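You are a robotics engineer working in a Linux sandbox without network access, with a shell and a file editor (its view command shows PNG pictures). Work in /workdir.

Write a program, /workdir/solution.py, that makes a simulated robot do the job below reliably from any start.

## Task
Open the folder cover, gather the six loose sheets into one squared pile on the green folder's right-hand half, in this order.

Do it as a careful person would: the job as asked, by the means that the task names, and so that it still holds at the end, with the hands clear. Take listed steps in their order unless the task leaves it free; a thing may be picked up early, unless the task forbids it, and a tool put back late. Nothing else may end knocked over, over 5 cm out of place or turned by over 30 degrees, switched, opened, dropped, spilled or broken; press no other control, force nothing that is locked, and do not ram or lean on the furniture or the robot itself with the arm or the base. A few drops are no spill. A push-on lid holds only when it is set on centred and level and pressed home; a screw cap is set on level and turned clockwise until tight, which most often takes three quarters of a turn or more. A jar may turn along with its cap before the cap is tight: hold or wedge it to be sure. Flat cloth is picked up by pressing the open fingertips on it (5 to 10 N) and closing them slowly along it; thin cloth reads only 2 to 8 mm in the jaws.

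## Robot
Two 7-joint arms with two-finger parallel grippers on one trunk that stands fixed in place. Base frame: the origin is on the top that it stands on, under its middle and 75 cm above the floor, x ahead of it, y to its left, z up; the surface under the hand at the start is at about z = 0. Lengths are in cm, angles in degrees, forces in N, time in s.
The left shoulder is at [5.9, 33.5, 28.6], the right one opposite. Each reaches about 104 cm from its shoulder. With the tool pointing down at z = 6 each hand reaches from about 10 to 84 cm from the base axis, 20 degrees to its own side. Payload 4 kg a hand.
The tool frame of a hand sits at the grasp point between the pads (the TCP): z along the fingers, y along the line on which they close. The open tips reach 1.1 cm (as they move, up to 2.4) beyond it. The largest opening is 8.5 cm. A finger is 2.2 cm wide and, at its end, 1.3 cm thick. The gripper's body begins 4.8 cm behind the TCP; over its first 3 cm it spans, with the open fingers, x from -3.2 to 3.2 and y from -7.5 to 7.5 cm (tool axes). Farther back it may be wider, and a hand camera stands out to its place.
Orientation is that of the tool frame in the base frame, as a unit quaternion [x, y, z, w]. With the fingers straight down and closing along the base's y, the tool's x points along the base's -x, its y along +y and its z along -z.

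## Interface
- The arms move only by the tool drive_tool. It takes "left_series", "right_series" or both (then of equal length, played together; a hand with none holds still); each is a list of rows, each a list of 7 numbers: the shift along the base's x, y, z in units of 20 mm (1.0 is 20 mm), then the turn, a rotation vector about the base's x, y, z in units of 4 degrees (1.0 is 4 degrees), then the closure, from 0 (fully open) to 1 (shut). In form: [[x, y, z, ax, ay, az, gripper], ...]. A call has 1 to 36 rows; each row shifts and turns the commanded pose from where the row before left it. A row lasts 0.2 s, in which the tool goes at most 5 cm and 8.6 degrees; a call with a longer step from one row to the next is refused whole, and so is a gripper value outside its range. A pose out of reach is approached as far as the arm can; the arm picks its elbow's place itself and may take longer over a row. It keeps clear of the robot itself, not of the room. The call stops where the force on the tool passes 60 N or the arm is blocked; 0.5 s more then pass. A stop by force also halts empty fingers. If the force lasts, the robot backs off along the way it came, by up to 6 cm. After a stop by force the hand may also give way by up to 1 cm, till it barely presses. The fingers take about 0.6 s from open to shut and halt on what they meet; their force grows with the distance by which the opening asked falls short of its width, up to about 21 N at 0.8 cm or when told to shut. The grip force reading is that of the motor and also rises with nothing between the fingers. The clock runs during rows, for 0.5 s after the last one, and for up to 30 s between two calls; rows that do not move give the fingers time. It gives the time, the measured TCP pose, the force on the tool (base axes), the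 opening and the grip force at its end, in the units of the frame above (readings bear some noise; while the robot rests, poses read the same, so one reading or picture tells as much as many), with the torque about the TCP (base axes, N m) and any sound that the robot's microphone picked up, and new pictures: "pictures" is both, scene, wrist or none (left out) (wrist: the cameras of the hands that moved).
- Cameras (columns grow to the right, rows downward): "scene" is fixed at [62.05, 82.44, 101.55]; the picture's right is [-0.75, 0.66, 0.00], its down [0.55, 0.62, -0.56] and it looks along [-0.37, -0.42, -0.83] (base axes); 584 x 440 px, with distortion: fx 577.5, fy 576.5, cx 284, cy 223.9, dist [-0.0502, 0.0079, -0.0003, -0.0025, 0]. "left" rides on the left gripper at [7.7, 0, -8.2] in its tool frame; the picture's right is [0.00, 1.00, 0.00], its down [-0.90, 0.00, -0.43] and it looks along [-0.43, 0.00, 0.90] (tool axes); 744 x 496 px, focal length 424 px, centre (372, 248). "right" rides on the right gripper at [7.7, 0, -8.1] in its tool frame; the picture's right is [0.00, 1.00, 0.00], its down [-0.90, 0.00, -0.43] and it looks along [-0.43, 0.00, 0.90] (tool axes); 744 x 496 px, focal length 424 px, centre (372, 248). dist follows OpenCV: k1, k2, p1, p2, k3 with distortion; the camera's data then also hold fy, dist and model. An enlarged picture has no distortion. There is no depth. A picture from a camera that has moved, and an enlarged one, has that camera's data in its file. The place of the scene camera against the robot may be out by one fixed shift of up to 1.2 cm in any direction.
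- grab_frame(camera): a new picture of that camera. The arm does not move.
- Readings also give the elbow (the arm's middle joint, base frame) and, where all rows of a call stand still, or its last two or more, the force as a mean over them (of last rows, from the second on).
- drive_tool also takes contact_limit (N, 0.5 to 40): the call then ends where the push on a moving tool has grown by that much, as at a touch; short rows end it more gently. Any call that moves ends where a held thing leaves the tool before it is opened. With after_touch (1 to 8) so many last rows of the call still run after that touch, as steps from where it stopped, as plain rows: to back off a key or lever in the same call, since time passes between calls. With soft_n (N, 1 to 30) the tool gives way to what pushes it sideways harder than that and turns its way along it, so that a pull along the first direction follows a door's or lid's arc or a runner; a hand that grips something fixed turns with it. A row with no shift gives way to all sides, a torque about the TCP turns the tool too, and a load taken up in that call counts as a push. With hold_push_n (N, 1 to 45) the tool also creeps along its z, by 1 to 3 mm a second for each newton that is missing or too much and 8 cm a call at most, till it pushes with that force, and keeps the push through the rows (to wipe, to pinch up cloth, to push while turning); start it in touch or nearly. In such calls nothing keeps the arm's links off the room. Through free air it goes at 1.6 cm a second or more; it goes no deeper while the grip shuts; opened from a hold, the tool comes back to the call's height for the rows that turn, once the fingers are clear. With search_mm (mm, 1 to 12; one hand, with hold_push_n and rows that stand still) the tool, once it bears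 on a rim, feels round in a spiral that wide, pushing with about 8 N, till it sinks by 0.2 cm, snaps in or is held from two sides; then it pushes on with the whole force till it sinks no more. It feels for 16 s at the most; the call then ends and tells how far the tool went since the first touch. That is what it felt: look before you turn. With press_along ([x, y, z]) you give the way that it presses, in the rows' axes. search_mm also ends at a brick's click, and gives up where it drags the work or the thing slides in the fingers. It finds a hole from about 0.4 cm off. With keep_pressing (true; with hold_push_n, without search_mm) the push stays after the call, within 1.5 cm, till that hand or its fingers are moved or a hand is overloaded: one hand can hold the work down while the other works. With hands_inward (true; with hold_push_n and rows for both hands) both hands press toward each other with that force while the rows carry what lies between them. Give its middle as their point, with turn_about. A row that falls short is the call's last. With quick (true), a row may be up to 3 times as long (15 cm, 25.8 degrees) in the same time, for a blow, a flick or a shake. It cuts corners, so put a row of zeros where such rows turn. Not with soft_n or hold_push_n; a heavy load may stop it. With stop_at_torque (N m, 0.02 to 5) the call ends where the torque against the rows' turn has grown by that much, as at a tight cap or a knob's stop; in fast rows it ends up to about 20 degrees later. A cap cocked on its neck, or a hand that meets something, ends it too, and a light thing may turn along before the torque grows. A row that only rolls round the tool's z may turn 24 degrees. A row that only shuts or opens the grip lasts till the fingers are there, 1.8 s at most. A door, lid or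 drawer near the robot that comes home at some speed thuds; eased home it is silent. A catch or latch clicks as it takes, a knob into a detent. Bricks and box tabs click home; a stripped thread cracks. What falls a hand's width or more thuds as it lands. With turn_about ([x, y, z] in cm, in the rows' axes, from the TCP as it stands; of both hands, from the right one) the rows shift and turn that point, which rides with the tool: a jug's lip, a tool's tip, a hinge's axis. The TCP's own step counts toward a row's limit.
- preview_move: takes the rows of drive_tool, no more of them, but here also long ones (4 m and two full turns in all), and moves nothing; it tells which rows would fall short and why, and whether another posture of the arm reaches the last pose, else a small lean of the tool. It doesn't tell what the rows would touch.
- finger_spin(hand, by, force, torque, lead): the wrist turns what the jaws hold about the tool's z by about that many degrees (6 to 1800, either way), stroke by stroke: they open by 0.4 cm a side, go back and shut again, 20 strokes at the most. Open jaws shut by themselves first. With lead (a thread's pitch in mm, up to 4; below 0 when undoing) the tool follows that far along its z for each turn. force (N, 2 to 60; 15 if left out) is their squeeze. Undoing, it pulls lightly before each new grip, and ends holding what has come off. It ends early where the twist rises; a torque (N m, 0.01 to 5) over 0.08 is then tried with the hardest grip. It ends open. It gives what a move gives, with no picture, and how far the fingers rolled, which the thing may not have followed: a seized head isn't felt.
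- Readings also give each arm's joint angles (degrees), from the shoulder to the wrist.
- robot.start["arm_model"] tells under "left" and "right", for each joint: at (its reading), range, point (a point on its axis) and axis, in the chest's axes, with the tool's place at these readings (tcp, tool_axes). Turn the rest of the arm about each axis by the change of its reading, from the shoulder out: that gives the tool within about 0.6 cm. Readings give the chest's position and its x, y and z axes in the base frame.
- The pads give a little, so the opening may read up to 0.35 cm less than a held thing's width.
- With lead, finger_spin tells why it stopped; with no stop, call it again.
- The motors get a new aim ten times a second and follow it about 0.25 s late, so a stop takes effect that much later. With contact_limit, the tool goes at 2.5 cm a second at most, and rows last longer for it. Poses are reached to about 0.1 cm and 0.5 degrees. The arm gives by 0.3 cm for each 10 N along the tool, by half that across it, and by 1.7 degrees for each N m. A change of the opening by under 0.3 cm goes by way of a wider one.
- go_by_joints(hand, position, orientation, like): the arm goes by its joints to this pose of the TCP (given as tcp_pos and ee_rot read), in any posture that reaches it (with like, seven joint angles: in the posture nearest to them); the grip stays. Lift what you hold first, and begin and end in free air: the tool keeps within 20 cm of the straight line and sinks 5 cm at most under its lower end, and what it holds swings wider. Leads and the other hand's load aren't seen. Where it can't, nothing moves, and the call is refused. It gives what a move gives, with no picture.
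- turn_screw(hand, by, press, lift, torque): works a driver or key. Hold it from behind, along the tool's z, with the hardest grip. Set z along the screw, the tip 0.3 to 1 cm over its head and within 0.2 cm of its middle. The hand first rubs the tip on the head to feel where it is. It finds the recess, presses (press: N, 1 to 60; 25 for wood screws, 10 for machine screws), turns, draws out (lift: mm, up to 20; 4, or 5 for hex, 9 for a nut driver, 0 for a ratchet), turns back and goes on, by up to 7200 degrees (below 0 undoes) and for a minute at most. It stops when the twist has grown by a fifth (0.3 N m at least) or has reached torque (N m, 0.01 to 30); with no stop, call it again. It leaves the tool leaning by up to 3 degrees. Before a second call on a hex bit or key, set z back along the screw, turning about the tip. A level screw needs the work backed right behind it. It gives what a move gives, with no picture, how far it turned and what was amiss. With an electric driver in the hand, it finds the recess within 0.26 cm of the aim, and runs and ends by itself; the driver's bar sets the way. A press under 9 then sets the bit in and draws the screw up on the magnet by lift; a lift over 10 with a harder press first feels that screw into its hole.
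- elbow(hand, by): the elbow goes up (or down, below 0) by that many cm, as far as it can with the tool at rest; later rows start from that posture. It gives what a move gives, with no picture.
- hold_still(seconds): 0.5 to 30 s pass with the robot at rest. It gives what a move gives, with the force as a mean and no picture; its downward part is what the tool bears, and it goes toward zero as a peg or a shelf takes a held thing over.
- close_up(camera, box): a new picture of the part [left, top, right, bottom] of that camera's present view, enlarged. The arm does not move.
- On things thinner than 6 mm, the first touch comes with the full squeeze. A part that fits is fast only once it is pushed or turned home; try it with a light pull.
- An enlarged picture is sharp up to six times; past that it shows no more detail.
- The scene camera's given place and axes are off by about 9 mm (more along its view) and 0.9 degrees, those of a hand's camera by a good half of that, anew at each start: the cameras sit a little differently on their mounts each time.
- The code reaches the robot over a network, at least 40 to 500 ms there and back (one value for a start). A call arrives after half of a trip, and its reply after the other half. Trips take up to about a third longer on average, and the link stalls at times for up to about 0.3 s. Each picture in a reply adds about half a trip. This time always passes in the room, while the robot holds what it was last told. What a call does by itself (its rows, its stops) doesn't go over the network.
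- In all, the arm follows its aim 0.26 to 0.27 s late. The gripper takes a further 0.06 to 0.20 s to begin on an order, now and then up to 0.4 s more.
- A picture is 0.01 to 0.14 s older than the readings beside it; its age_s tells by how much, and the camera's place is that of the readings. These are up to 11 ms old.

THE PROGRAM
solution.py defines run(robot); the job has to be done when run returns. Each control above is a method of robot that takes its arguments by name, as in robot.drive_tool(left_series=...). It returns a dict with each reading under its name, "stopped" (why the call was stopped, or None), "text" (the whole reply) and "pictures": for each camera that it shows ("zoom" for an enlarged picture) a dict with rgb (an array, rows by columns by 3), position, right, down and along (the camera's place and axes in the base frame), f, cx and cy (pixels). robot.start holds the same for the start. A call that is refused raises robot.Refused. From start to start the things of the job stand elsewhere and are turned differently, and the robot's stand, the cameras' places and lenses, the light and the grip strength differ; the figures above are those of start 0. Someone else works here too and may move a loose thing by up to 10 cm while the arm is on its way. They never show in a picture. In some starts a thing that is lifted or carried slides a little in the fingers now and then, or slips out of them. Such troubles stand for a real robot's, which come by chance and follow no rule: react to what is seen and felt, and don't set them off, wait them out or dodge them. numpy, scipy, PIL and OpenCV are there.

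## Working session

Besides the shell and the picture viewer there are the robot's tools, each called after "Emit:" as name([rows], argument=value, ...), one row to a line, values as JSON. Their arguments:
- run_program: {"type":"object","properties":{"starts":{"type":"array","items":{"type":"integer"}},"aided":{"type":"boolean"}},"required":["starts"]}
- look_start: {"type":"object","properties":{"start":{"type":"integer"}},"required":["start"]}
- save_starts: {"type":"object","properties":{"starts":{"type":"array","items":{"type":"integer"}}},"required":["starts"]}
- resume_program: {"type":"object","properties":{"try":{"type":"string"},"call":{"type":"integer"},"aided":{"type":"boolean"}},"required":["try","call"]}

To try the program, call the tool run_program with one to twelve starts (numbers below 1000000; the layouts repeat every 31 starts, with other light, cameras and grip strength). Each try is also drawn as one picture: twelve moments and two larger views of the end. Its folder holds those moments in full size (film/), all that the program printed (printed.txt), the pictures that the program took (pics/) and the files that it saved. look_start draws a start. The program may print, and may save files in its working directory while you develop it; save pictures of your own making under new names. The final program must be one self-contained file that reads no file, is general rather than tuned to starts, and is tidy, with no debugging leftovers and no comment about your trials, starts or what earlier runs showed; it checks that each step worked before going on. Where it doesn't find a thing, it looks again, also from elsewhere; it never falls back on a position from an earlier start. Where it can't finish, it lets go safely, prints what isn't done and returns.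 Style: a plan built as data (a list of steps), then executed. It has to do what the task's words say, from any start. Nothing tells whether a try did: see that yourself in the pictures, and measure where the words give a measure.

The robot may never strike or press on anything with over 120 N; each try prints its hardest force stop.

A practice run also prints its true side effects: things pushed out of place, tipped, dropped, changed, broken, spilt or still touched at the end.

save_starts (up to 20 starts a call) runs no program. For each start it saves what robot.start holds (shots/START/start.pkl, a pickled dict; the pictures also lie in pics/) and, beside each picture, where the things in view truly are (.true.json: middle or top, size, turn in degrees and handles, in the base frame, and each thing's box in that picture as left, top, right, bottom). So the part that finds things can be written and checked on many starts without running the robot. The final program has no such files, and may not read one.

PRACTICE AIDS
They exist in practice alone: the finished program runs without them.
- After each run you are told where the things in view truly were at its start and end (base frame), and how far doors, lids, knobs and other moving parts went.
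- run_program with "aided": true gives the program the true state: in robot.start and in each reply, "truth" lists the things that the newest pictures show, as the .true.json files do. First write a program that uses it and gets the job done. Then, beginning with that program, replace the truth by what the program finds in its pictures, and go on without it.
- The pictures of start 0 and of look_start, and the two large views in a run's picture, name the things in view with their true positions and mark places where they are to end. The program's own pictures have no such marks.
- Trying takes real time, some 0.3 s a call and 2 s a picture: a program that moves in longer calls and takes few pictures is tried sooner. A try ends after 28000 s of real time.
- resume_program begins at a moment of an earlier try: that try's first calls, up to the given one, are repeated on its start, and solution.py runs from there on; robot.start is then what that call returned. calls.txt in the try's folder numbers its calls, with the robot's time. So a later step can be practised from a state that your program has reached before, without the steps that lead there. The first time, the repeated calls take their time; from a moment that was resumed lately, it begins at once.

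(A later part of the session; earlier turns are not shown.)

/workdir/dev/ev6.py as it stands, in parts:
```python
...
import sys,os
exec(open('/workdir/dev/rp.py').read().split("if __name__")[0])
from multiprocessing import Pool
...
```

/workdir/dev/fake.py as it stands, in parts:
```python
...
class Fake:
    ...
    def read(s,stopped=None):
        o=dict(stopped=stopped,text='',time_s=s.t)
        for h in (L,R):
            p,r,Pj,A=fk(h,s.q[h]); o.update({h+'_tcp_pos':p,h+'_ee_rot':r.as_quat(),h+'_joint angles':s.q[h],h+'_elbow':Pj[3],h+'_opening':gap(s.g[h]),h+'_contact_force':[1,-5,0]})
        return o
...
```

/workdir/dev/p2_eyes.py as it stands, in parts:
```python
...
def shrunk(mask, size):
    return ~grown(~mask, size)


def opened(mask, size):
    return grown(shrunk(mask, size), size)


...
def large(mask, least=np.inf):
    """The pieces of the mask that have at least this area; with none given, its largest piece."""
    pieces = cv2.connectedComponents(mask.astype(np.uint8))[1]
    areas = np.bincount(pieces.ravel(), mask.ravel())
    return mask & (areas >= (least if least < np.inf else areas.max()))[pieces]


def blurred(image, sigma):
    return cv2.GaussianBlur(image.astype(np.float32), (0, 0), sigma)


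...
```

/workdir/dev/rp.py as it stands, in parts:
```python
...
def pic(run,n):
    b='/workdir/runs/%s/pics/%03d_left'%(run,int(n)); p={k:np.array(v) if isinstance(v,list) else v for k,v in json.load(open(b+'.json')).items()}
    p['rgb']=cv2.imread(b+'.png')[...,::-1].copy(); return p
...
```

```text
truly, at the end (base frame, cm): folder cover middle [37.6, 53.7, 0.3], turned to 179.0 degrees (shut 0.0, open 180.0); sheet of paper middle [38.2, 29.8, 0.1]; sheet of paper middle [38.2, 29.8, 0.2]; sheet of paper middle [38.1, 29.8, 0.2]; sheet of paper middle [38.1, 29.8, 0.3]; sheet of paper middle [38.0, 29.8, 0.3]; green folder middle [37.9, 29.8, 0.3], turned -89.0 degrees; right monitor power key middle [24.9, -16.7, 11.6], slid to -0.0 (shut 0.0, open 0.2); right mouse cord middle [42.0, -21.4, 1.3]; right monitor screen middle [47.0, -19.8, 25.2], turned to 1.6 degrees (shut 0.0, open 12.0); right monitor middle [48.2, -21.9, 17.3], turned 177.0 degrees; paper clip middle [50.3, -16.2, 1.2], turned 177.0 degrees; mouse cord plug middle [47.8, -23.9, 1.5], turned -4.0 degrees
truly, parts that move: folder cover turns from 0 (shut) to 180 (open) degrees: -0.3 at the start, -0.3 to -0.3 on the way, -0.3 at the end; right monitor screen turns from 0 (shut) to 12 (open) degrees: 1.6 at the start, 1.6 to 1.6 on the way, 1.6 at the end; left monitor screen turns from 0 (shut) to 12 (open) degrees: 0 at the start, 0 to 0 on the way, 0 at the end; right monitor dimmer key slides from 0 (shut) to 2 (open) mm: -0 at the start, -0 to -0 on the way, -0 at the end; right monitor power key slides from 0 (shut) to 2 (open) mm: -0 at the start, -0 to -0 on the way, -0 at the end; right monitor brighter key slides from 0 (shut) to 2 (open) mm: -0 at the start, -0 to -0 on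 the way, -0 at the end; right mouse right button slides from 0 (shut) to 1 (open) mm: -0 at the start, -0 to -0 on the way, -0 at the end; right mouse wheel turns from 0 (shut) to 360 (open) degrees: 0 at the start, 0 to 0 on the way, 0 at the end
Step: draw the farthest sheets in
Step: push the sheets out of the way
Step: clear a place for the folder
Step: turn the folder between the hands
Step: open the cover
Step: push the ends of the sheets together
Step: turn the sheets straight
Step: turn the sheets straight
Step: square the pile
Step: bring the pile over the folder's corner
Step: slip the folder under the pile
Step: slide the pile to the middle of the folder's right-hand half
Done: the cover is open and the squared pile lies on the folder's right-hand half.

start 390: the program ran to its end; ended at 621 s after 232 calls; force stops 0; side effects: none; picture: runs/043_start390/film.png
truly, at the start (base frame, cm): folder cover middle [28.2, 61.8, 0.4], turned to -0.3 degrees (shut 0.0, open 180.0); sheet of paper middle [47.8, 36.5, 0.0]; sheet of paper middle [51.6, 21.7, 0.0]; sheet of paper middle [52.9, 0.3, 0.0]; sheet of paper middle [53.2, 10.4, 0.1]; sheet of paper middle [43.0, 28.5, 0.1]; sheet of paper middle [42.9, 7.8, 0.1]; green folder middle [27.7, 61.5, 0.3], turned -150.0 degrees; right monitor screen middle [47.0, -19.8, 25.2], turned to 1.6 degrees (shut 0.0, open 12.0); right monitor middle [48.2, -21.9, 17.3], turned 177.0 degrees; computer tower middle [79.6, -5.0, 17.0], turned -92.0 degrees; paper clip middle [50.3, -16.2, 1.2], turned 177.0 degrees; keypad dot key middle [75.1, 14.4, 4.1], slid to -0.0 (shut 0.0, open 0.3); right mouse right button middle [54.4, -21.3, 3.3], slid to -0.0 (shut 0.0, open 0.1); keypad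 zero key middle [75.1, 17.2, 4.1], slid to -0.0 (shut 0.0, open 0.3); keypad enter key middle [76.0, 12.5, 3.9], slid to -0.0 (shut 0.0, open 0.3)
truly, at the end (base frame, cm): folder cover middle [36.5, 52.4, 0.3], turned to 179.0 degrees (shut 0.0, open 180.0); sheet of paper middle [36.8, 28.5, 0.2]; sheet of paper middle [36.8, 28.5, 0.3]; sheet of paper middle [36.8, 28.5, 0.3]; green folder middle [36.6, 28.5, 0.3], turned -90.0 degrees; right monitor power key middle [24.9, -16.7, 11.6], slid to -0.0 (shut 0.0, open 0.2); right monitor brighter key middle [27.5, -16.8, 11.7], slid to -0.0 (shut 0.0, open 0.2); right mouse cord middle [42.0, -21.4, 1.3]; right monitor screen middle [47.0, -19.8, 25.2], turned to 1.6 degrees (shut 0.0, open 12.0); right monitor middle [48.2, -21.9, 17.3], turned 177.0 degrees; paper clip middle [50.3, -16.2, 1.2], turned 177.0 degrees; mouse cord plug middle [47.8, -23.9, 1.5], turned -4.0 degrees
truly, parts that move: folder cover turns from 0 (shut) to 180 (open) degrees: -0.3 at the start, -0.3 to -0.3 on the way, -0.3 at the end; right monitor screen turns from 0 (shut) to 12 (open) degrees: 1.6 at the start, 1.6 to 1.6 on the way, 1.6 at the end; keypad dot key slides from 0 (shut) to 3 (open) mm: -0 at the start, -0 to -0 on the way, -0 at the end; right mouse right button slides from 0 (shut) to 1 (open) mm: -0 at the start, -0 to -0 on the way, -0 at the end; keypad zero key slides from 0 (shut) to 3 (open) mm: -0 at the start, -0 to -0 on the way, -0 at the end; keypad enter key slides from 0 (shut) to 3 (open) mm: -0 at the start, -0 to -0 on the way, -0 at the end; left monitor power key slides from 0 (shut) to 2 (open) mm: -0 at the start, -0 to -0 on the way, -0 at the end; left monitor brighter key slides from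 0 (shut) to 2 (open) mm: -0 at the start, -0 to -0 on the way, -0 at the end
Step: draw the farthest sheets in
Step: push the sheets out of the way
Step: slide the folder clear of the sheets
Step: clear a place for the folder
Step: turn the folder between the hands
Step: open the cover
Step: push the ends of the sheets together
Step: turn the sheets straight
Step: square the pile
Step: bring the pile over the folder's corner
Step: slip the folder under the pile
Step: slide the pile to the middle of the folder's right-hand half
Done: the cover is open and the squared pile lies on the folder's right-hand half.

start 394: the program ran to its end; ended at 1090 s after 387 calls; force stops 0; side effects: none; picture: runs/043_start394/film.png
truly, at the start (base frame, cm): folder cover middle [26.7, 63.5, 0.4], turned to -0.3 degrees (shut 0.0, open 180.0); sheet of paper middle [47.8, 36.5, 0.0]; sheet of paper middle [51.6, 21.7, 0.0]; sheet of paper middle [52.9, 0.3, 0.0]; sheet of paper middle [53.2, 10.4, 0.1]; sheet of paper middle [43.0, 28.5, 0.1]; sheet of paper middle [42.9, 7.8, 0.1]; green folder middle [26.8, 62.9, 0.3], turned -76.0 degrees; right monitor screen middle [47.0, -19.8, 25.2], turned to 1.6 degrees (shut 0.0, open 12.0); right monitor middle [48.2, -21.9, 17.3], turned 177.0 degrees; computer tower middle [79.6, -5.0, 17.0], turned -92.0 degrees; paper clip middle [50.3, -16.2, 1.2], turned 177.0 degrees; keypad dot key middle [75.1, 14.4, 4.1], slid to -0.0 (shut 0.0, open 0.3); keypad zero key middle [75.1, 17.2, 4.1], slid to -0.0 (shut 0.0, open 0.3); keypad enter key middle [76.0, 12.5, 3.9], slid to -0.0 (shut 0.0, open 0.3); right mouse right button middle [54.4, -21.3, 3.3], slid to -0.0 (shut 0.0, open 0.1)
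truly, at the end (base frame, cm): folder cover middle [36.7, 51.5, 0.3], turned to 179.0 degrees (shut 0.0, open 180.0); sheet of paper middle [36.9, 27.9, 0.1]; sheet of paper middle [36.9, 27.9, 0.2]; sheet of paper middle [36.9, 27.9, 0.2]; sheet of paper middle [36.9, 27.8, 0.3]; sheet of paper middle [36.9, 28.0, 0.3]; green folder middle [36.8, 27.5, 0.3], turned -90.0 degrees; right monitor power key middle [24.9, -16.7, 11.6], slid to -0.0 (shut 0.0, open 0.2); right monitor brighter key middle [27.5, -16.8, 11.7], slid to -0.0 (shut 0.0, open 0.2); right monitor dimmer key middle [29.7, -16.9, 11.8], slid to -0.0 (shut 0.0, open 0.2); right mouse cord middle [42.0, -21.4, 1.3]; right monitor screen middle [47.0, -19.8, 25.2], turned to 1.6 degrees (shut 0.0, open 12.0); right monitor middle [48.2, -21.9, 17.3], turned 177.0 degrees; paper clip middle [50.3, -16.2, 1.2], turned 177.0 degrees; mouse cord plug middle [47.8, -23.9, 1.5], turned -4.0 degrees
truly, parts that move: folder cover turns from 0 (shut) to 180 (open) degrees: -0.3 at the start, -0.3 to -0.3 on the way, -0.3 at the end; right monitor screen turns from 0 (shut) to 12 (open) degrees: 1.6 at the start, 1.6 to 1.6 on the way, 1.6 at the end; keypad dot key slides from 0 (shut) to 3 (open) mm: -0 at the start, -0 to -0 on the way, -0 at the end; keypad zero key slides from 0 (shut) to 3 (open) mm: -0 at the start, -0 to -0 on the way, -0 at the end; keypad enter key slides from 0 (shut) to 3 (open) mm: -0 at the start, -0 to -0 on the way, -0 at the end; right mouse right button slides from 0 (shut) to 1 (open) mm: -0 at the start, -0 to -0 on the way, -0 at the end; left monitor screen turns from 0 (shut) to 12 (open) degrees: 0 at the start, 0 to 0 on the way, 0 at the end; left monitor height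 slide slides from 0 (shut) to 100 (open) mm: 48.2 at the start, 48.2 to 48.2 on the way, 48.2 at the end
Step: draw the farthest sheets in
Step: push the sheets out of the way
Step: clear a place for the folder
Step: turn the folder between the hands
Step: open the cover
Step: push the ends of the sheets together
Step: turn the sheets straight
Step: turn the sheets straight
Step: square the pile
Step: bring the pile over the folder's corner
Step: slip the folder under the pile
Step: slide the pile to the middle of the folder's right-hand half
Did not work: slide the pile to the middle of the folder's right-hand half
Step: take the sheets off the folder to begin anew
Step: take the sheets off the folder to begin anew
Step: turn the sheets straight
Step: square the pile
Step: bring the pile over the folder's corner
Step: slip the folder under the pile
Step: slide the pile to the middle of the folder's right-hand half
Done: the cover is open and the squared pile lies on the folder's right-hand half.

start 395: the program ran to its end; ended at 558 s after 215 calls; force stops 0; side effects: none; picture: runs/043_start395/film.png
truly, at the start (base frame, cm): folder cover middle [32.4, 61.8, 0.4], turned to -0.3 degrees (shut 0.0, open 180.0); sheet of paper middle [47.8, 36.5, 0.0]; sheet of paper middle [51.6, 21.7, 0.0]; sheet of paper middle [52.9, 0.3, 0.0]; sheet of paper middle [53.2, 10.4, 0.1]; sheet of paper middle [43.0, 28.5, 0.1]; sheet of paper middle [42.9, 7.8, 0.1]; green folder middle [32.4, 61.2, 0.3], turned -86.0 degrees; right monitor screen middle [47.0, -19.8, 25.2], turned to 1.6 degrees (shut 0.0, open 12.0); right monitor middle [48.2, -21.9, 17.3], turned 177.0 degrees; left monitor screen middle [68.5, 70.4, 25.3], turned to 0.0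 degrees (shut 0.0, open 12.0); left monitor dimmer key middle [67.3, 52.5, 12.5], slid to -0.0 (shut 0.0, open 0.2); left monitor brighter key middle [67.4, 50.3, 12.5], slid to -0.0 (shut 0.0, open 0.2); left monitor power key middle [67.6, 47.7, 12.5], slid to -0.0 (shut 0.0, open 0.2); computer tower middle [79.6, -5.0, 17.0], turned -92.0 degrees; left monitor tilt joint middle [71.5, 70.6, 26.2], turned to 1.7 degrees (shut -5.0, open 22.0)
truly, at the end (base frame, cm): folder cover middle [37.8, 51.8, 0.3], turned to 179.0 degrees (shut 0.0, open 180.0); sheet of paper middle [37.7, 28.0, 0.1]; sheet of paper middle [37.8, 28.0, 0.2]; sheet of paper middle [37.7, 28.0, 0.2]; sheet of paper middle [37.7, 28.0, 0.3]; sheet of paper middle [37.7, 28.0, 0.3]; green folder middle [37.6, 27.8, 0.3], turned -91.0 degrees; right monitor power key middle [24.9, -16.7, 11.6], slid to -0.0 (shut 0.0, open 0.2); right monitor brighter key middle [27.5, -16.8, 11.7], slid to -0.0 (shut 0.0, open 0.2); right monitor dimmer key middle [29.7, -16.9, 11.8], slid to -0.0 (shut 0.0, open 0.2); right mouse cord middle [42.0, -21.4, 1.3]; right monitor screen middle [47.0, -19.8, 25.2], turned to 1.6 degrees (shut 0.0, open 12.0); right monitor middle [48.2, -21.9, 17.3], turned 177.0 degrees; paper clip middle [50.3, -16.2, 1.2], turned 177.0 degrees; mouse cord plug middle [47.8, -23.8, 1.5], turned -4.0 degrees
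truly, parts that move: folder cover turns from 0 (shut) to 180 (open) degrees: -0.3 at the start, -0.3 to -0.3 on the way, -0.3 at the end; right monitor screen turns from 0 (shut) to 12 (open) degrees: 1.6 at the start, 1.6 to 1.6 on the way, 1.6 at the end; left monitor screen turns from 0 (shut) to 12 (open) degrees: 0 at the start, 0 to 0 on the way, 0 at the end; left monitor dimmer key slides from 0 (shut) to 2 (open) mm: -0 at the start, -0 to -0 on the way, -0 at the end; left monitor brighter key slides from 0 (shut) to 2 (open) mm: -0 at the start, -0 to -0 on the way, -0 at the end; left monitor power key slides from 0 (shut) to 2 (open) mm: -0 at the start, -0 to -0 on the way, -0 at the end; left monitor tilt joint turns from -5 (shut) to 22 (open) degrees: 1.7 at the start, 1.7 to 1.7 on the way, 1.7 at the end; left monitor height slide slides from 0 (shut) to 100 (open) mm: 48.2 at the start, 48.2 to 48.2 on the way, 48.2 at the end
Step: draw the farthest sheets in
Step: push the sheets out of the way
Step: clear a place for the folder
Step: turn the folder between the hands
Step: open the cover
Step: push the ends of the sheets together
Step: turn the sheets straight
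Step: square the pile
Step: bring the pile over the folder's corner
Step: slip the folder under the pile
Step: slide the pile to the middle of the folder's right-hand half
Done: the cover is open and the squared pile lies on the folder's right-hand half.

start 396: the program ran to its end; ended at 640 s after 242 calls; force stops 0; side effects: none; picture: runs/043_start396/film.png
truly, at the start (base frame, cm): folder cover middle [28.9, 68.8, 0.4], turned to -0.3 degrees (shut 0.0, open 180.0); sheet of paper middle [47.8, 36.5, 0.0]; sheet of paper middle [51.6, 21.7, 0.0]; sheet of paper middle [52.9, 0.3, 0.0]; sheet of paper middle [53.2, 10.4, 0.1]; sheet of paper middle [43.0, 28.5, 0.1]; sheet of paper middle [42.9, 7.8, 0.1]; green folder middle [28.7, 68.2, 0.3], turned -109.0 degrees; right monitor screen middle [47.0, -19.8, 25.2], turned to 1.6 degrees (shut 0.0, open 12.0); right monitor middle [48.2, -21.9, 17.3], turned 177.0 degrees; computer tower middle [79.6, -5.0, 17.0], turned -92.0 degrees; paper clip middle [50.3, -16.2, 1.2], turned 177.0 degrees
truly, at the end (base frame, cm): folder cover middle [37.7, 53.1, 0.3], turned to 179.0 degrees (shut 0.0, open 180.0); sheet of paper middle [38.3, 29.2, 0.1]; sheet of paper middle [38.3, 29.1, 0.2]; sheet of paper middle [38.2, 29.0, 0.3]; green folder middle [38.1, 29.2, 0.3], turned -89.0 degrees; right monitor power key middle [24.9, -16.7, 11.6], slid to -0.0 (shut 0.0, open 0.2); right monitor brighter key middle [27.5, -16.8, 11.7], slid to -0.0 (shut 0.0, open 0.2); right mouse cord middle [42.0, -21.4, 1.3]; right monitor screen middle [47.0, -19.8, 25.2], turned to 1.6 degrees (shut 0.0, open 12.0); right monitor middle [48.2, -21.9, 17.3], turned 177.0 degrees; paper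 clip middle [50.3, -16.2, 1.2], turned 177.0 degrees; mouse cord plug middle [47.8, -23.9, 1.5], turned -4.0 degrees
truly, parts that move: folder cover turns from 0 (shut) to 180 (open) degrees: -0.3 at the start, -0.3 to -0.3 on the way, -0.3 at the end; right monitor screen turns from 0 (shut) to 12 (open) degrees: 1.6 at the start, 1.6 to 1.6 on the way, 1.6 at the end; left monitor screen turns from 0 (shut) to 12 (open) degrees: 0 at the start, 0 to 0 on the way, 0 at the end; left monitor tilt joint turns from -5 (shut) to 22 (open) degrees: 1.7 at the start, 1.7 to 1.7 on the way, 1.7 at the end; left monitor height slide slides from 0 (shut) to 100 (open) mm: 48.2 at the start, 48.2 to 48.2 on the way, 48.2 at the end; right monitor brighter key slides from 0 (shut) to 2 (open) mm: -0 at the start, -0 to -0 on the way, -0 at the end; right monitor dimmer key slides from 0 (shut) to 2 (open) mm: -0 at the start, -0 to -0 on the way, -0 at the end; right monitor power key slides from 0 (shut) to 2 (open) mm: -0 at the start, -0 to -0 on the way, -0 at the end
Step: draw the farthest sheets in
Step: push the sheets out of the way
Step: clear a place for the folder
Step: turn the folder between the hands
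Step: open the cover
Step: push the ends of the sheets together
Step: turn the sheets straight
Step: turn the sheets straight
Step: square the pile
Step: bring the pile over the folder's corner
Step: slip the folder under the pile
Step: slide the pile to the middle of the folder's right-hand half
Done: the cover is open and the squared pile lies on the folder's right-hand half.

start 401: the program ran to its end; ended at 1099 s after 383 calls; force stops 0; side effects: none; picture: runs/043_start401/film.png
truly, at the start (base frame, cm): folder cover middle [33.6, 67.2, 0.4], turned to -0.3 degrees (shut 0.0, open 180.0); sheet of paper middle [47.8, 36.5, 0.0]; sheet of paper middle [51.6, 21.7, 0.0]; sheet of paper middle [52.9, 0.3, 0.0]; sheet of paper middle [53.2, 10.4, 0.1]; sheet of paper middle [43.0, 28.5, 0.1]; sheet of paper middle [42.9, 7.8, 0.1]; green folder middle [33.0, 67.0, 0.3], turned -157.0 degrees; right monitor screen middle [47.0, -19.8, 25.2], turned to 1.6 degrees (shut 0.0, open 12.0); right monitor dimmer key middle [29.7, -16.9, 11.8], slid to -0.0 (shut 0.0, open 0.2); right monitor brighter key middle [27.5, -16.8, 11.7], slid to -0.0 (shut 0.0, open 0.2)
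truly, at the end (base frame, cm): folder cover middle [36.7, 50.9, 0.3], turned to 179.0 degrees (shut 0.0, open 180.0); sheet of paper middle [36.9, 26.9, 0.2]; sheet of paper middle [36.9, 27.0, 0.2]; sheet of paper middle [36.9, 27.1, 0.3]; sheet of paper middle [36.9, 27.0, 0.3]; green folder middle [36.8, 26.9, 0.3], turned -90.0 degrees; right monitor power key middle [24.9, -16.7, 11.6], slid to -0.0 (shut 0.0, open 0.2); right monitor brighter key middle [27.5, -16.8, 11.7], slid to -0.0 (shut 0.0, open 0.2); right monitor dimmer key middle [29.7, -16.9, 11.8], slid to -0.0 (shut 0.0, open 0.2); right mouse cord middle [42.0, -21.4, 1.3]; right monitor screen middle [47.0, -19.8, 25.2], turned to 1.6 degrees (shut 0.0, open 12.0); right monitor middle [48.2, -21.9, 17.3], turned 177.0 degrees; paper clip middle [50.3, -16.2, 1.2], turned 177.0 degrees; mouse cord plug middle [47.8, -23.9, 1.5], turned -4.0 degrees
truly, parts that move: folder cover turns from 0 (shut) to 180 (open) degrees: -0.3 at the start, -0.3 to -0.3 on the way, -0.3 at the end; right monitor screen turns from 0 (shut) to 12 (open) degrees: 1.6 at the start, 1.6 to 1.6 on the way, 1.6 at the end; right monitor dimmer key slides from 0 (shut) to 2 (open) mm: -0 at the start, -0 to -0 on the way, -0 at the end; right monitor brighter key slides from 0 (shut) to 2 (open) mm: -0 at the start, -0 to -0 on the way, -0 at the end; left monitor power key slides from 0 (shut) to 2 (open) mm: -0 at the start, -0 to -0 on the way, -0 at the end; left monitor brighter key slides from 0 (shut) to 2 (open) mm: -0 at the start, -0 to -0 on the way, -0 at the end; left monitor screen turns from 0 (shut) to 12 (open) degrees: 0 at the start, 0 to 0 on the way, 0 at the end; left monitor dimmer key slides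 from 0 (shut) to 2 (open) mm: -0 at the start, -0 to -0 on the way, -0 at the end
Step: draw the farthest sheets in
Step: push the sheets out of the way
Step: clear a place for the folder
Step: turn the folder between the hands
Step: open the cover
Step: push the ends of the sheets together
Step: turn the sheets straight
Step: square the pile
Step: set the open folder beside the pile
Step: bring the pile over the folder's corner
Step: slip the folder under the pile
Step: slide the pile to the middle of the folder's right-hand half
Did not work: slide the pile to the middle of the folder's right-hand half
Step: take the sheets off the folder to begin anew
Step: take the sheets off the folder to begin anew
Step: turn the sheets straight
Step: square the pile
Step: bring the pile over the folder's corner
Step: slip the folder under the pile
Step: slide the pile to the middle of the folder's right-hand half
Done: the cover is open and the squared pile lies on the folder's right-hand half.

start 387: the program ran to its end; ended at 902 s after 300 calls; force stops 0; side effects: none; picture: runs/043_start387/film.png
truly, at the start (base frame, cm): folder cover middle [35.3, 42.9, 0.4], turned to -0.3 degrees (shut 0.0, open 180.0); sheet of paper middle [47.8, 11.5, 0.0]; sheet of paper middle [51.6, -3.3, 0.0]; sheet of paper middle [52.9, -24.7, 0.0]; sheet of paper middle [53.2, -14.6, 0.1]; sheet of paper middle [43.0, 3.5, 0.1]; sheet of paper middle [42.9, -17.2, 0.1]; green folder middle [35.0, 43.5, 0.3], turned 112.0 degrees; left monitor screen middle [68.5, 45.4, 25.3], turned to 0.0 degrees (shut 0.0, open 12.0); left monitor tilt joint middle [71.5, 45.6, 26.2], turned to 1.7 degrees (shut -5.0, open 22.0)
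truly, at the end (base frame, cm): folder cover middle [35.2, 46.2, 0.3], turned to 179.0 degrees (shut 0.0, open 180.0); sheet of paper middle [35.7, 22.3, 0.1]; sheet of paper middle [35.7, 22.2, 0.2]; sheet of paper middle [35.6, 22.2, 0.2]; sheet of paper middle [35.6, 22.2, 0.2]; sheet of paper middle [35.6, 22.2, 0.3]; sheet of paper middle [35.6, 22.2, 0.3]; green folder middle [35.5, 22.3, 0.3], turned -89.0 degrees; right monitor power key middle [24.9, -41.7, 11.6], slid to -0.0 (shut 0.0, open 0.2); left monitor screen middle [68.5, 45.4, 25.3], turned to 0.0 degrees (shut 0.0, open 12.0)
truly, parts that move: folder cover turns from 0 (shut) to 180 (open) degrees: -0.3 at the start, -0.3 to -0.3 on the way, -0.3 at the end; left monitor screen turns from 0 (shut) to 12 (open) degrees: 0 at the start, 0 to 0 on the way, 0 at the end; left monitor tilt joint turns from -5 (shut) to 22 (open) degrees: 1.7 at the start, 1.7 to 1.7 on the way, 1.7 at the end; right monitor power key slides from 0 (shut) to 2 (open) mm: -0 at the start, -0 to -0 on the way, -0 at the end; left monitor height slide slides from 0 (shut) to 100 (open) mm: 48.2 at the start, 48.2 to 48.2 on the way, 48.2 at the end; left monitor dimmer key slides from 0 (shut) to 2 (open) mm: -0 at the start, -0 to -0 on the way, -0 at the end; right mouse right button slides from 0 (shut) to 1 (open) mm: -0 at the start, -0 to -0 on the way, -0 at the end; right mouse left button slides from 0 (shut) to 1 (open) mm: -0 at the start, -0 to -0 on the way, -0 at the end
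Step: draw the farthest sheets in
Step: push the sheets out of the way
Step: slide the folder clear of the sheets
Step: clear a place for the folder
Step: turn the folder between the hands
Step: open the cover
Step: push the ends of the sheets together
Step: turn the sheets straight
Step: turn the sheets straight
Step: square the pile
Step: square the pile
Step: set the open folder beside the pile
Step: bring the pile over the folder's corner
Step: slip the folder under the pile
Step: slide the pile to the middle of the folder's right-hand half
Done: the cover is open and the squared pile lies on the folder's right-hand half.

start 378: the program ran to its end; ended at 756 s after 269 calls; force stops 0; side effects: none; picture: runs/043_start378/film.png
truly, at the start (base frame, cm): folder cover middle [32.6, 37.4, 0.4], turned to -0.3 degrees (shut 0.0, open 180.0); sheet of paper middle [42.8, 11.5, 0.0]; sheet of paper middle [46.6, -3.3, 0.0]; sheet of paper middle [47.9, -24.7, 0.0]; sheet of paper middle [48.2, -14.6, 0.1]; sheet of paper middle [38.0, 3.5, 0.1]; sheet of paper middle [37.9, -17.2, 0.1]; green folder middle [32.1, 37.8, 0.3], turned 149.0 degrees; left monitor power key middle [62.6, 22.7, 12.5], slid to -0.0 (shut 0.0, open 0.2); left monitor brighter key middle [62.4, 25.3, 12.5], slid to -0.0 (shut 0.0, open 0.2); left monitor dimmer key middle [62.3, 27.5, 12.5], slid to -0.0 (shut 0.0, open 0.2)
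truly, at the end (base frame, cm): folder cover middle [36.4, 46.0, 0.3], turned to 179.0 degrees (shut 0.0, open 180.0); sheet of paper middle [37.1, 22.1, 0.1]; sheet of paper middle [37.0, 22.0, 0.2]; sheet of paper middle [37.1, 22.0, 0.2]; sheet of paper middle [37.1, 22.0, 0.3]; sheet of paper middle [37.0, 21.9, 0.3]; green folder middle [37.0, 22.0, 0.3], turned -89.0 degrees; left monitor power key middle [62.6, 22.7, 12.5], slid to -0.0 (shut 0.0, open 0.2); left monitor brighter key middle [62.4, 25.3, 12.5], slid to -0.0 (shut 0.0, open 0.2); left monitor dimmer key middle [62.3, 27.5, 12.5], slid to -0.0 (shut 0.0, open 0.2); left monitor screen middle [63.5, 45.4, 25.3], turned to 0.0 degrees (shut 0.0, open 12.0)
truly, parts that move: folder cover turns from 0 (shut) to 180 (open) degrees: -0.3 at the start, -0.3 to -0.3 on the way, -0.3 at the end; left monitor power key slides from 0 (shut) to 2 (open) mm: -0 at the start, -0 to -0 on the way, -0 at the end; left monitor brighter key slides from 0 (shut) to 2 (open) mm: -0 at the start, -0 to -0 on the way, -0 at the end; left monitor dimmer key slides from 0 (shut) to 2 (open) mm: -0 at the start, -0 to -0 on the way, -0 at the end; left monitor screen turns from 0 (shut) to 12 (open) degrees: 0 at the start, 0 to 0 on the way, 0 at the end; right mouse right button slides from 0 (shut) to 1 (open) mm: -0 at the start, -0 to -0 on the way, -0 at the end; right monitor screen turns from 0 (shut) to 12 (open) degrees: 1.6 at the start, 1.6 to 1.6 on the way, 1.6 at the end; keypad enter key slides from 0 (shut) to 3 (open) mm: -0 at the start, -0 to -0 on the way, -0 at the end
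Step: draw the farthest sheets in
Step: push the sheets out of the way
Step: push the sheets out of the way
Step: slide the folder clear of the sheets
Step: clear a place for the folder
Step: turn the folder between the hands
Step: open the cover
Step: push the ends of the sheets together
Step: turn the sheets straight
Step: turn the sheets straight
Step: square the pile
Step: bring the pile over the folder's corner
Step: slip the folder under the pile
Step: slide the pile to the middle of the folder's right-hand half
Done: the cover is open and the squared pile lies on the folder's right-hand half.

start 373: the program ran to its end; ended at 1284 s after 489 calls; force stops 0; side effects: none; picture: runs/043_start373/film.png
truly, at the start (base frame, cm): folder cover middle [23.6, 63.9, 0.4], turned to -0.3 degrees (shut 0.0, open 180.0); sheet of paper middle [47.8, 36.5, 0.0]; sheet of paper middle [51.6, 21.7, 0.0]; sheet of paper middle [52.9, 0.3, 0.0]; sheet of paper middle [53.2, 10.4, 0.1]; sheet of paper middle [43.0, 28.5, 0.1]; sheet of paper middle [42.9, 7.8, 0.1]; green folder middle [23.1, 63.7, 0.3], turned -163.0 degrees; right monitor screen middle [47.0, -19.8, 25.2], turned to 1.6 degrees (shut 0.0, open 12.0); right monitor dimmer key middle [29.7, -16.9, 11.8], slid to -0.0 (shut 0.0, open 0.2); right monitor brighter key middle [27.5, -16.8, 11.7], slid to -0.0 (shut 0.0, open 0.2); right monitor power key middle [24.9, -16.7, 11.6], slid to -0.0 (shut 0.0, open 0.2)
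truly, at the end (base frame, cm): folder cover middle [36.1, 50.9, 0.3], turned to 179.0 degrees (shut 0.0, open 180.0); sheet of paper middle [36.4, 27.2, 0.2]; sheet of paper middle [36.4, 27.2, 0.2]; sheet of paper middle [36.5, 27.2, 0.3]; sheet of paper middle [36.5, 27.2, 0.3]; green folder middle [36.4, 27.0, 0.3], turned -89.0 degrees; right monitor power key middle [24.9, -16.7, 11.6], slid to -0.0 (shut 0.0, open 0.2); right monitor brighter key middle [27.5, -16.8, 11.7], slid to -0.0 (shut 0.0, open 0.2); right monitor dimmer key middle [29.7, -16.9, 11.8], slid to -0.0 (shut 0.0, open 0.2); right mouse cord middle [42.0, -21.4, 1.3]; right monitor screen middle [47.0, -19.8, 25.2], turned to 1.6 degrees (shut 0.0, open 12.0); right monitor middle [48.2, -21.9, 17.3], turned 177.0 degrees; paper clip middle [50.3, -16.2, 1.2], turned 177.0 degrees; mouse cord plug middle [47.8, -23.9, 1.5], turned -4.0 degrees
truly, parts that move: folder cover turns from 0 (shut) to 180 (open) degrees: -0.3 at the start, -0.3 to -0.3 on the way, -0.3 at the end; right monitor screen turns from 0 (shut) to 12 (open) degrees: 1.6 at the start, 1.6 to 1.6 on the way, 1.6 at the end; right monitor dimmer key slides from 0 (shut) to 2 (open) mm: -0 at the start, -0 to -0 on the way, -0 at the end; right monitor brighter key slides from 0 (shut) to 2 (open) mm: -0 at the start, -0 to -0 on the way, -0 at the end; right monitor power key slides from 0 (shut) to 2 (open) mm: -0 at the start, -0 to -0 on the way, -0 at the end; left monitor power key slides from 0 (shut) to 2 (open) mm: -0 at the start, -0 to -0 on the way, -0 at the end; left monitor brighter key slides from 0 (shut) to 2 (open) mm: -0 at the start, -0 to -0 on the way, -0 at the end; left monitor screen turns from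 0 (shut) to 12 (open) degrees: 0 at the start, 0 to 0 on the way, 0 at the end
Step: draw the farthest sheets in
Step: push the sheets out of the way
Step: clear a place for the folder
Step: turn the folder between the hands
Step: open the cover
Step: push the ends of the sheets together
Step: turn the sheets straight
Step: square the pile
Step: bring the pile over the folder's corner
Step: slip the folder under the pile
Step: slide the pile to the middle of the folder's right-hand half
Did not work: slide the pile to the middle of the folder's right-hand half
Step: take the sheets off the folder to begin anew
Step: take the sheets off the folder to begin anew
Step: turn the sheets straight
Step: bring the pile over the folder's corner
Step: slip the folder under the pile
Step: slide the pile to the middle of the folder's right-hand half
Did not work: slide the pile to the middle of the folder's right-hand half
Step: take the sheets off the folder to begin anew
Step: take the sheets off the folder to begin anew
Step: turn the sheets straight
Step: square the pile
Step: bring the pile over the folder's corner
Step: slip the folder under the pile
Step: slide the pile to the middle of the folder's right-hand half
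Done: the cover is open and the squared pile lies on the folder's right-hand half.
```

```bash
cd /workdir; cat dev/rp.py; ls runs/043_start400/pics | grep png | tr '\n' ' '; python dev/rp.py 043_start400 -q
```

```text
# python dev/rp.py RUN n n ... : label charts and readings of the pictures of an unaided run
import sys,json,glob
for f_ in ('p1_arms','p2_eyes'): exec(open('/workdir/dev/%s.py'%f_).read())
np.set_printoptions(precision=2,suppress=True,linewidth=200)
def pic(run,n):
    b='/workdir/runs/%s/pics/%03d_left'%(run,int(n)); p={k:np.array(v) if isinstance(v,list) else v for k,v in json.load(open(b+'.json')).items()}
    p['rgb']=cv2.imread(b+'.png')[...,::-1].copy(); return p
def numbers(run): return [int(f.split('/')[-1][:3]) for f in sorted(glob.glob('/workdir/runs/%s/pics/*_left.png'%run))][1:]
def tell(v):
    s='y%.0f'%v.y
    try: f,o,z=v.folder(); s+=' F(%.1f %.1f a%.1f %s %.3f)'%(*f.centre,f.yaw,'open' if o else 'shut',z)
    except Exception as e: s+=' F-'
    try: f,o=v.pile(); p=places(v.paper); s+=' P(%.1f %.1f a%.1f o%.2f) x%.1f..%.1f y%.1f..%.1f'%(*f.centre,f.yaw,o,p[:,0].min(),p[:,0].max(),p[:,1].min(),p[:,1].max())
    except Exception as e: s+=' P-'
    return s
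if __name__=='__main__':
    run=sys.argv[1]; rows=[]; show='-q' not in sys.argv
    ns=[a for a in sys.argv[2:] if a!='-q'] or numbers(run)
    if len(ns)==1 and ':' in str(ns[0]): a,b=map(int,ns[0].split(':')); ns=[n for n in numbers(run) if a<=n<=b]
    for n in ns:
        v=View(pic(run,n),1,np.zeros(2)); print(n,tell(v))
        pal=np.array([[0,0,0],[150,120,80],[255,255,255],[0,200,0]],np.uint8)
        rgb=v.picture['rgb']; rgb=np.clip(rgb*(200/np.percentile(rgb,90)),0,255).astype(np.uint8)
        rows.append(cv2.resize(np.hstack([rgb,pal[v.labels]]),None,fx=.45,fy=.45,interpolation=cv2.INTER_AREA))
    if len(rows)%2: rows.append(rows[0]*0)
    if show: cv2.imwrite('/workdir/dev/v.png',np.vstack([np.hstack(rows[i:i+2]) for i in range(0,len(rows),2)])[...,::-1])
000_left.png 000_right.png 000_scene.png 008_left.png 010_left.png 013_left.png 026_left.png 029_left.png 044_left.png 047_left.png 066_left.png 068_left.png 071_left.png 089_left.png 091_left.png 094_left.png 111_left.png 113_left.png 115_left.png 8 y45 F(30.2 37.2 a-174.5 shut 1.024) P(37.2 7.1 a8.9 o6.63) x16.9..55.5 y-7.1..22.9
10 y37 F(30.1 37.4 a-174.6 shut 1.025) P(36.8 9.7 a9.4 o11.22) x16.5..57.2 y-15.1..23.1
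13 y5 F(30.3 38.0 a-174.5 shut 1.019) P(46.7 -21.5 a82.8 o29.92) x16.6..58.4 y-38.1..23.6
26 y3 F(30.4 38.1 a-174.6 shut 1.020) P(36.6 14.2 a9.5 o33.02) x16.2..58.6 y-27.1..27.4
29 y38 F(30.1 37.5 a-174.5 shut 1.024) P(36.5 13.6 a9.8 o14.65) x16.1..58.4 y-14.5..27.0
44 y3 F(30.5 38.1 a-174.7 shut 1.007) P(46.0 1.6 a86.6 o20.42) x14.9..58.8 y-15.1..25.9
47 y38 F(30.2 37.5 a-174.5 shut 1.021) P(36.9 10.7 a9.8 o11.28) x16.0..58.6 y-12.4..24.0
66 y37 F(30.1 45.6 a-174.7 shut 1.022) P(38.2 0.6 a8.8 o10.95) x15.6..58.5 y-12.4..24.0
68 y46 F(30.4 45.4 a-174.7 shut 1.022) P(38.5 10.7 a9.8 o9.75) x16.0..58.5 y-5.8..23.8
71 y5 F(30.6 46.2 a-174.6 shut 1.000) P(34.9 16.1 a-9.7 o18.84) x15.1..58.9 y-15.1..34.4
89 y45 F(30.5 53.7 a-174.7 shut 1.012) P(38.7 8.3 a8.8 o8.98) x16.0..58.6 y-6.1..24.0
91 y54 F(30.3 53.3 a-174.7 shut 1.016) P(36.7 10.7 a10.1 o6.91) x15.9..57.2 y1.6..23.5
94 y10 F(33.5 58.1 a-84.6 shut 1.000) P(42.3 15.1 a-64.5 o22.24) x15.1..59.0 y-15.2..42.9
111 y54 F(30.4 53.5 a-174.6 shut 1.013) P(35.6 15.7 a9.1 o6.25) x16.0..57.1 y2.0..24.0
113 y14 F(30.2 54.2 a-174.6 shut 1.012) P(41.9 -2.6 a-6.8 o17.21) x15.5..58.6 y-15.4..24.6
115 y5 F- P(31.9 24.4 a83.0 o22.08) x11.6..59.0 y-15.4..56.8
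```

```bash
cd /workdir; python dev/rp.py 043_start400 13 44 47 66 71 89 94 111 113 115 >/dev/null
```

```text
(no output)
```

View /workdir/dev/v.png

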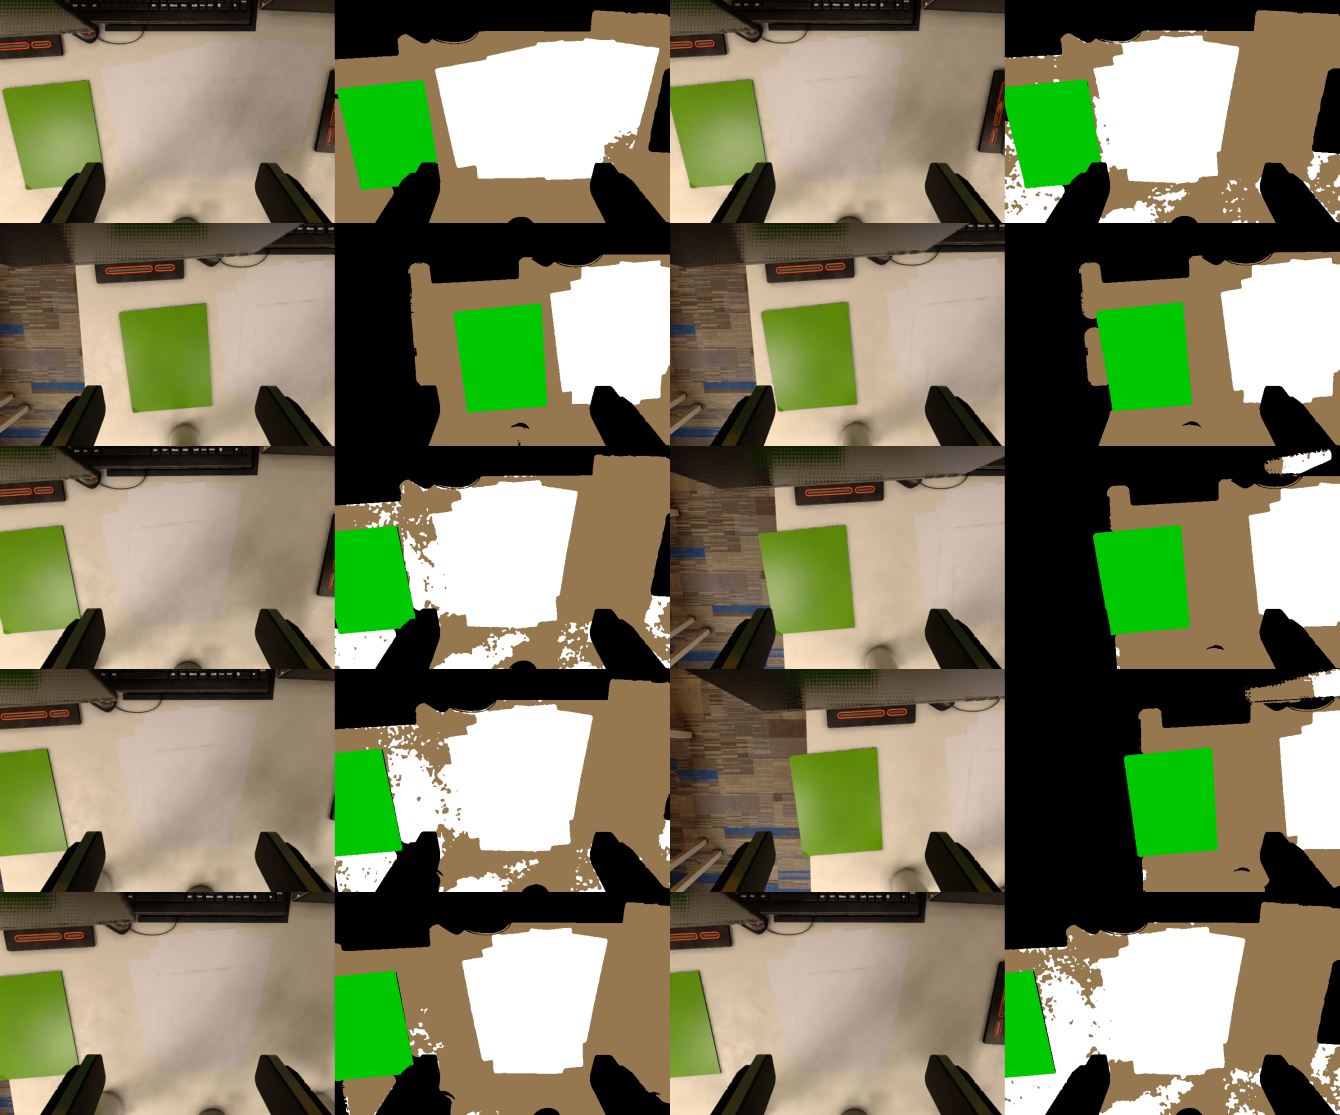

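```bash
cd /workdir; cat > dev/sc.py <<'E'
import sys
sys.argv=sys.argv[:]
exec(open('/workdir/dev/rp.py').read().split("if __name__")[0])
def feats(p):
    colour=blurred(p['rgb'],0.7)+2
    colour=colour/np.median(colour[colour[...,1]>=np.percentile(colour[...,1],70)],axis=0)
    red,green,blue=np.log(colour).transpose(2,0,1)
    lit,greenness=green>-0.8,green-(red+blue)/2
    greenish=(greenness>0.2)&(green>red+0.05)
    plain=lit&~greenish; inner=shrunk(plain,5)
    smooth=large(opened(inner&(blurred(abs(green-blurred(green,3)),4)<0.02),13),1500)
    w=blurred(inner,2)+1e-6
    return smooth,blurred((blue-(red+green)/2)*inner,2)/w,blurred((red-green)*inner,2)/w,blurred(green*inner,2)/w
def hist(a,b,ra,rb):
    h=np.histogram2d(b,a,bins=(248,248),range=(rb,ra))[0][::-1]
    return cv2.applyColorMap((np.log1p(h)/np.log1p(h.max())*255).astype(np.uint8),cv2.COLORMAP_INFERNO)
if __name__=='__main__':
    rows=[]
    for a in sys.argv[1:]:
        run,n=a.split(':'); p=pic(run,n); s,b,r,g=feats(p)
        f=lambda v,lo,hi: cv2.resize(cv2.applyColorMap((np.clip((v-lo)/(hi-lo),0,1)*255*s).astype(np.uint8),cv2.COLORMAP_TURBO),(372,248),interpolation=cv2.INTER_AREA)
        rgb=np.clip(p['rgb']*(200/np.percentile(p['rgb'],90)),0,255).astype(np.uint8)[...,::-1]
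        rgb=cv2.resize(rgb,(372,248),interpolation=cv2.INTER_AREA); cv2.putText(rgb,a,(5,20),0,.6,(0,0,255),2)
        rows.append(np.hstack([rgb,f(b,-.12,.12),f(r,-.06,.06),hist(g[s],b[s],(-.6,.2),(-.12,.12)),hist(g[s],r[s],(-.6,.2),(-.12,.12))]))
    cv2.imwrite('/workdir/dev/v.png',np.vstack(rows))
E
python dev/sc.py 043_start400:115 043_start400:13 042_start351:236 042_start344:10 042_start352:10 043_start378:13 2>&1 | tail -3; ls runs/042_start344/pics runs/042_start352/pics runs/043_start378/pics | grep left.png | tr '\n' ' '
```

```text
                          ~~~^^^^^^^
  File "<string>", line 6, in pic
FileNotFoundError: [Errno 2] No such file or directory: '/workdir/runs/043_start378/pics/013_left.json'
000_left.png 008_left.png 010_left.png 013_left.png 015_left.png 027_left.png 029_left.png 044_left.png 047_left.png 064_left.png 066_left.png 080_left.png 083_left.png 085_left.png 112_left.png 115_left.png 130_left.png 132_left.png 158_left.png 160_left.png 171_left.png 173_left.png 208_left.png 211_left.png 226_left.png 228_left.png 230_left.png 246_left.png 248_left.png 250_left.png 267_left.png 269_left.png 000_left.png 008_left.png 010_left.png 013_left.png 015_left.png 027_left.png 030_left.png 045_left.png 048_left.png 050_left.png 068_left.png 070_left.png 086_left.png 088_left.png 090_left.png 101_left.png 103_left.png 130_left.png 132_left.png 147_left.png 149_left.png 161_left.png 163_left.png 187_left.png 189_left.png 224_left.png 226_left.png 237_left.png 239_left.png 254_left.png 256_left.png 259_left.png 275_left.png 277_left.png 279_left.png 295_left.png 297_left.png 000_left.png 008_left.png 010_left.png 024_left.png 027_left.png 042_left.png 045_left.png 059_left.png 062_left.png 080_left.png 082_left.png 085_left.png 101_left.png 103_left.png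 116_left.png 119_left.png 121_left.png 147_left.png 149_left.png 164_left.png 166_left.png 190_left.png 192_left.png 215_left.png 217_left.png 252_left.png 254_left.png 269_left.png 271_left.png 273_left.png 290_left.png 292_left.png 294_left.png 310_left.png 312_left.png 
```

```bash
cd /workdir; python dev/sc.py 043_start400:115 043_start400:13 042_start351:236 042_start344:208 042_start352:224 043_start378:252 2>&1 | tail -3
```

```text
(no output)
```

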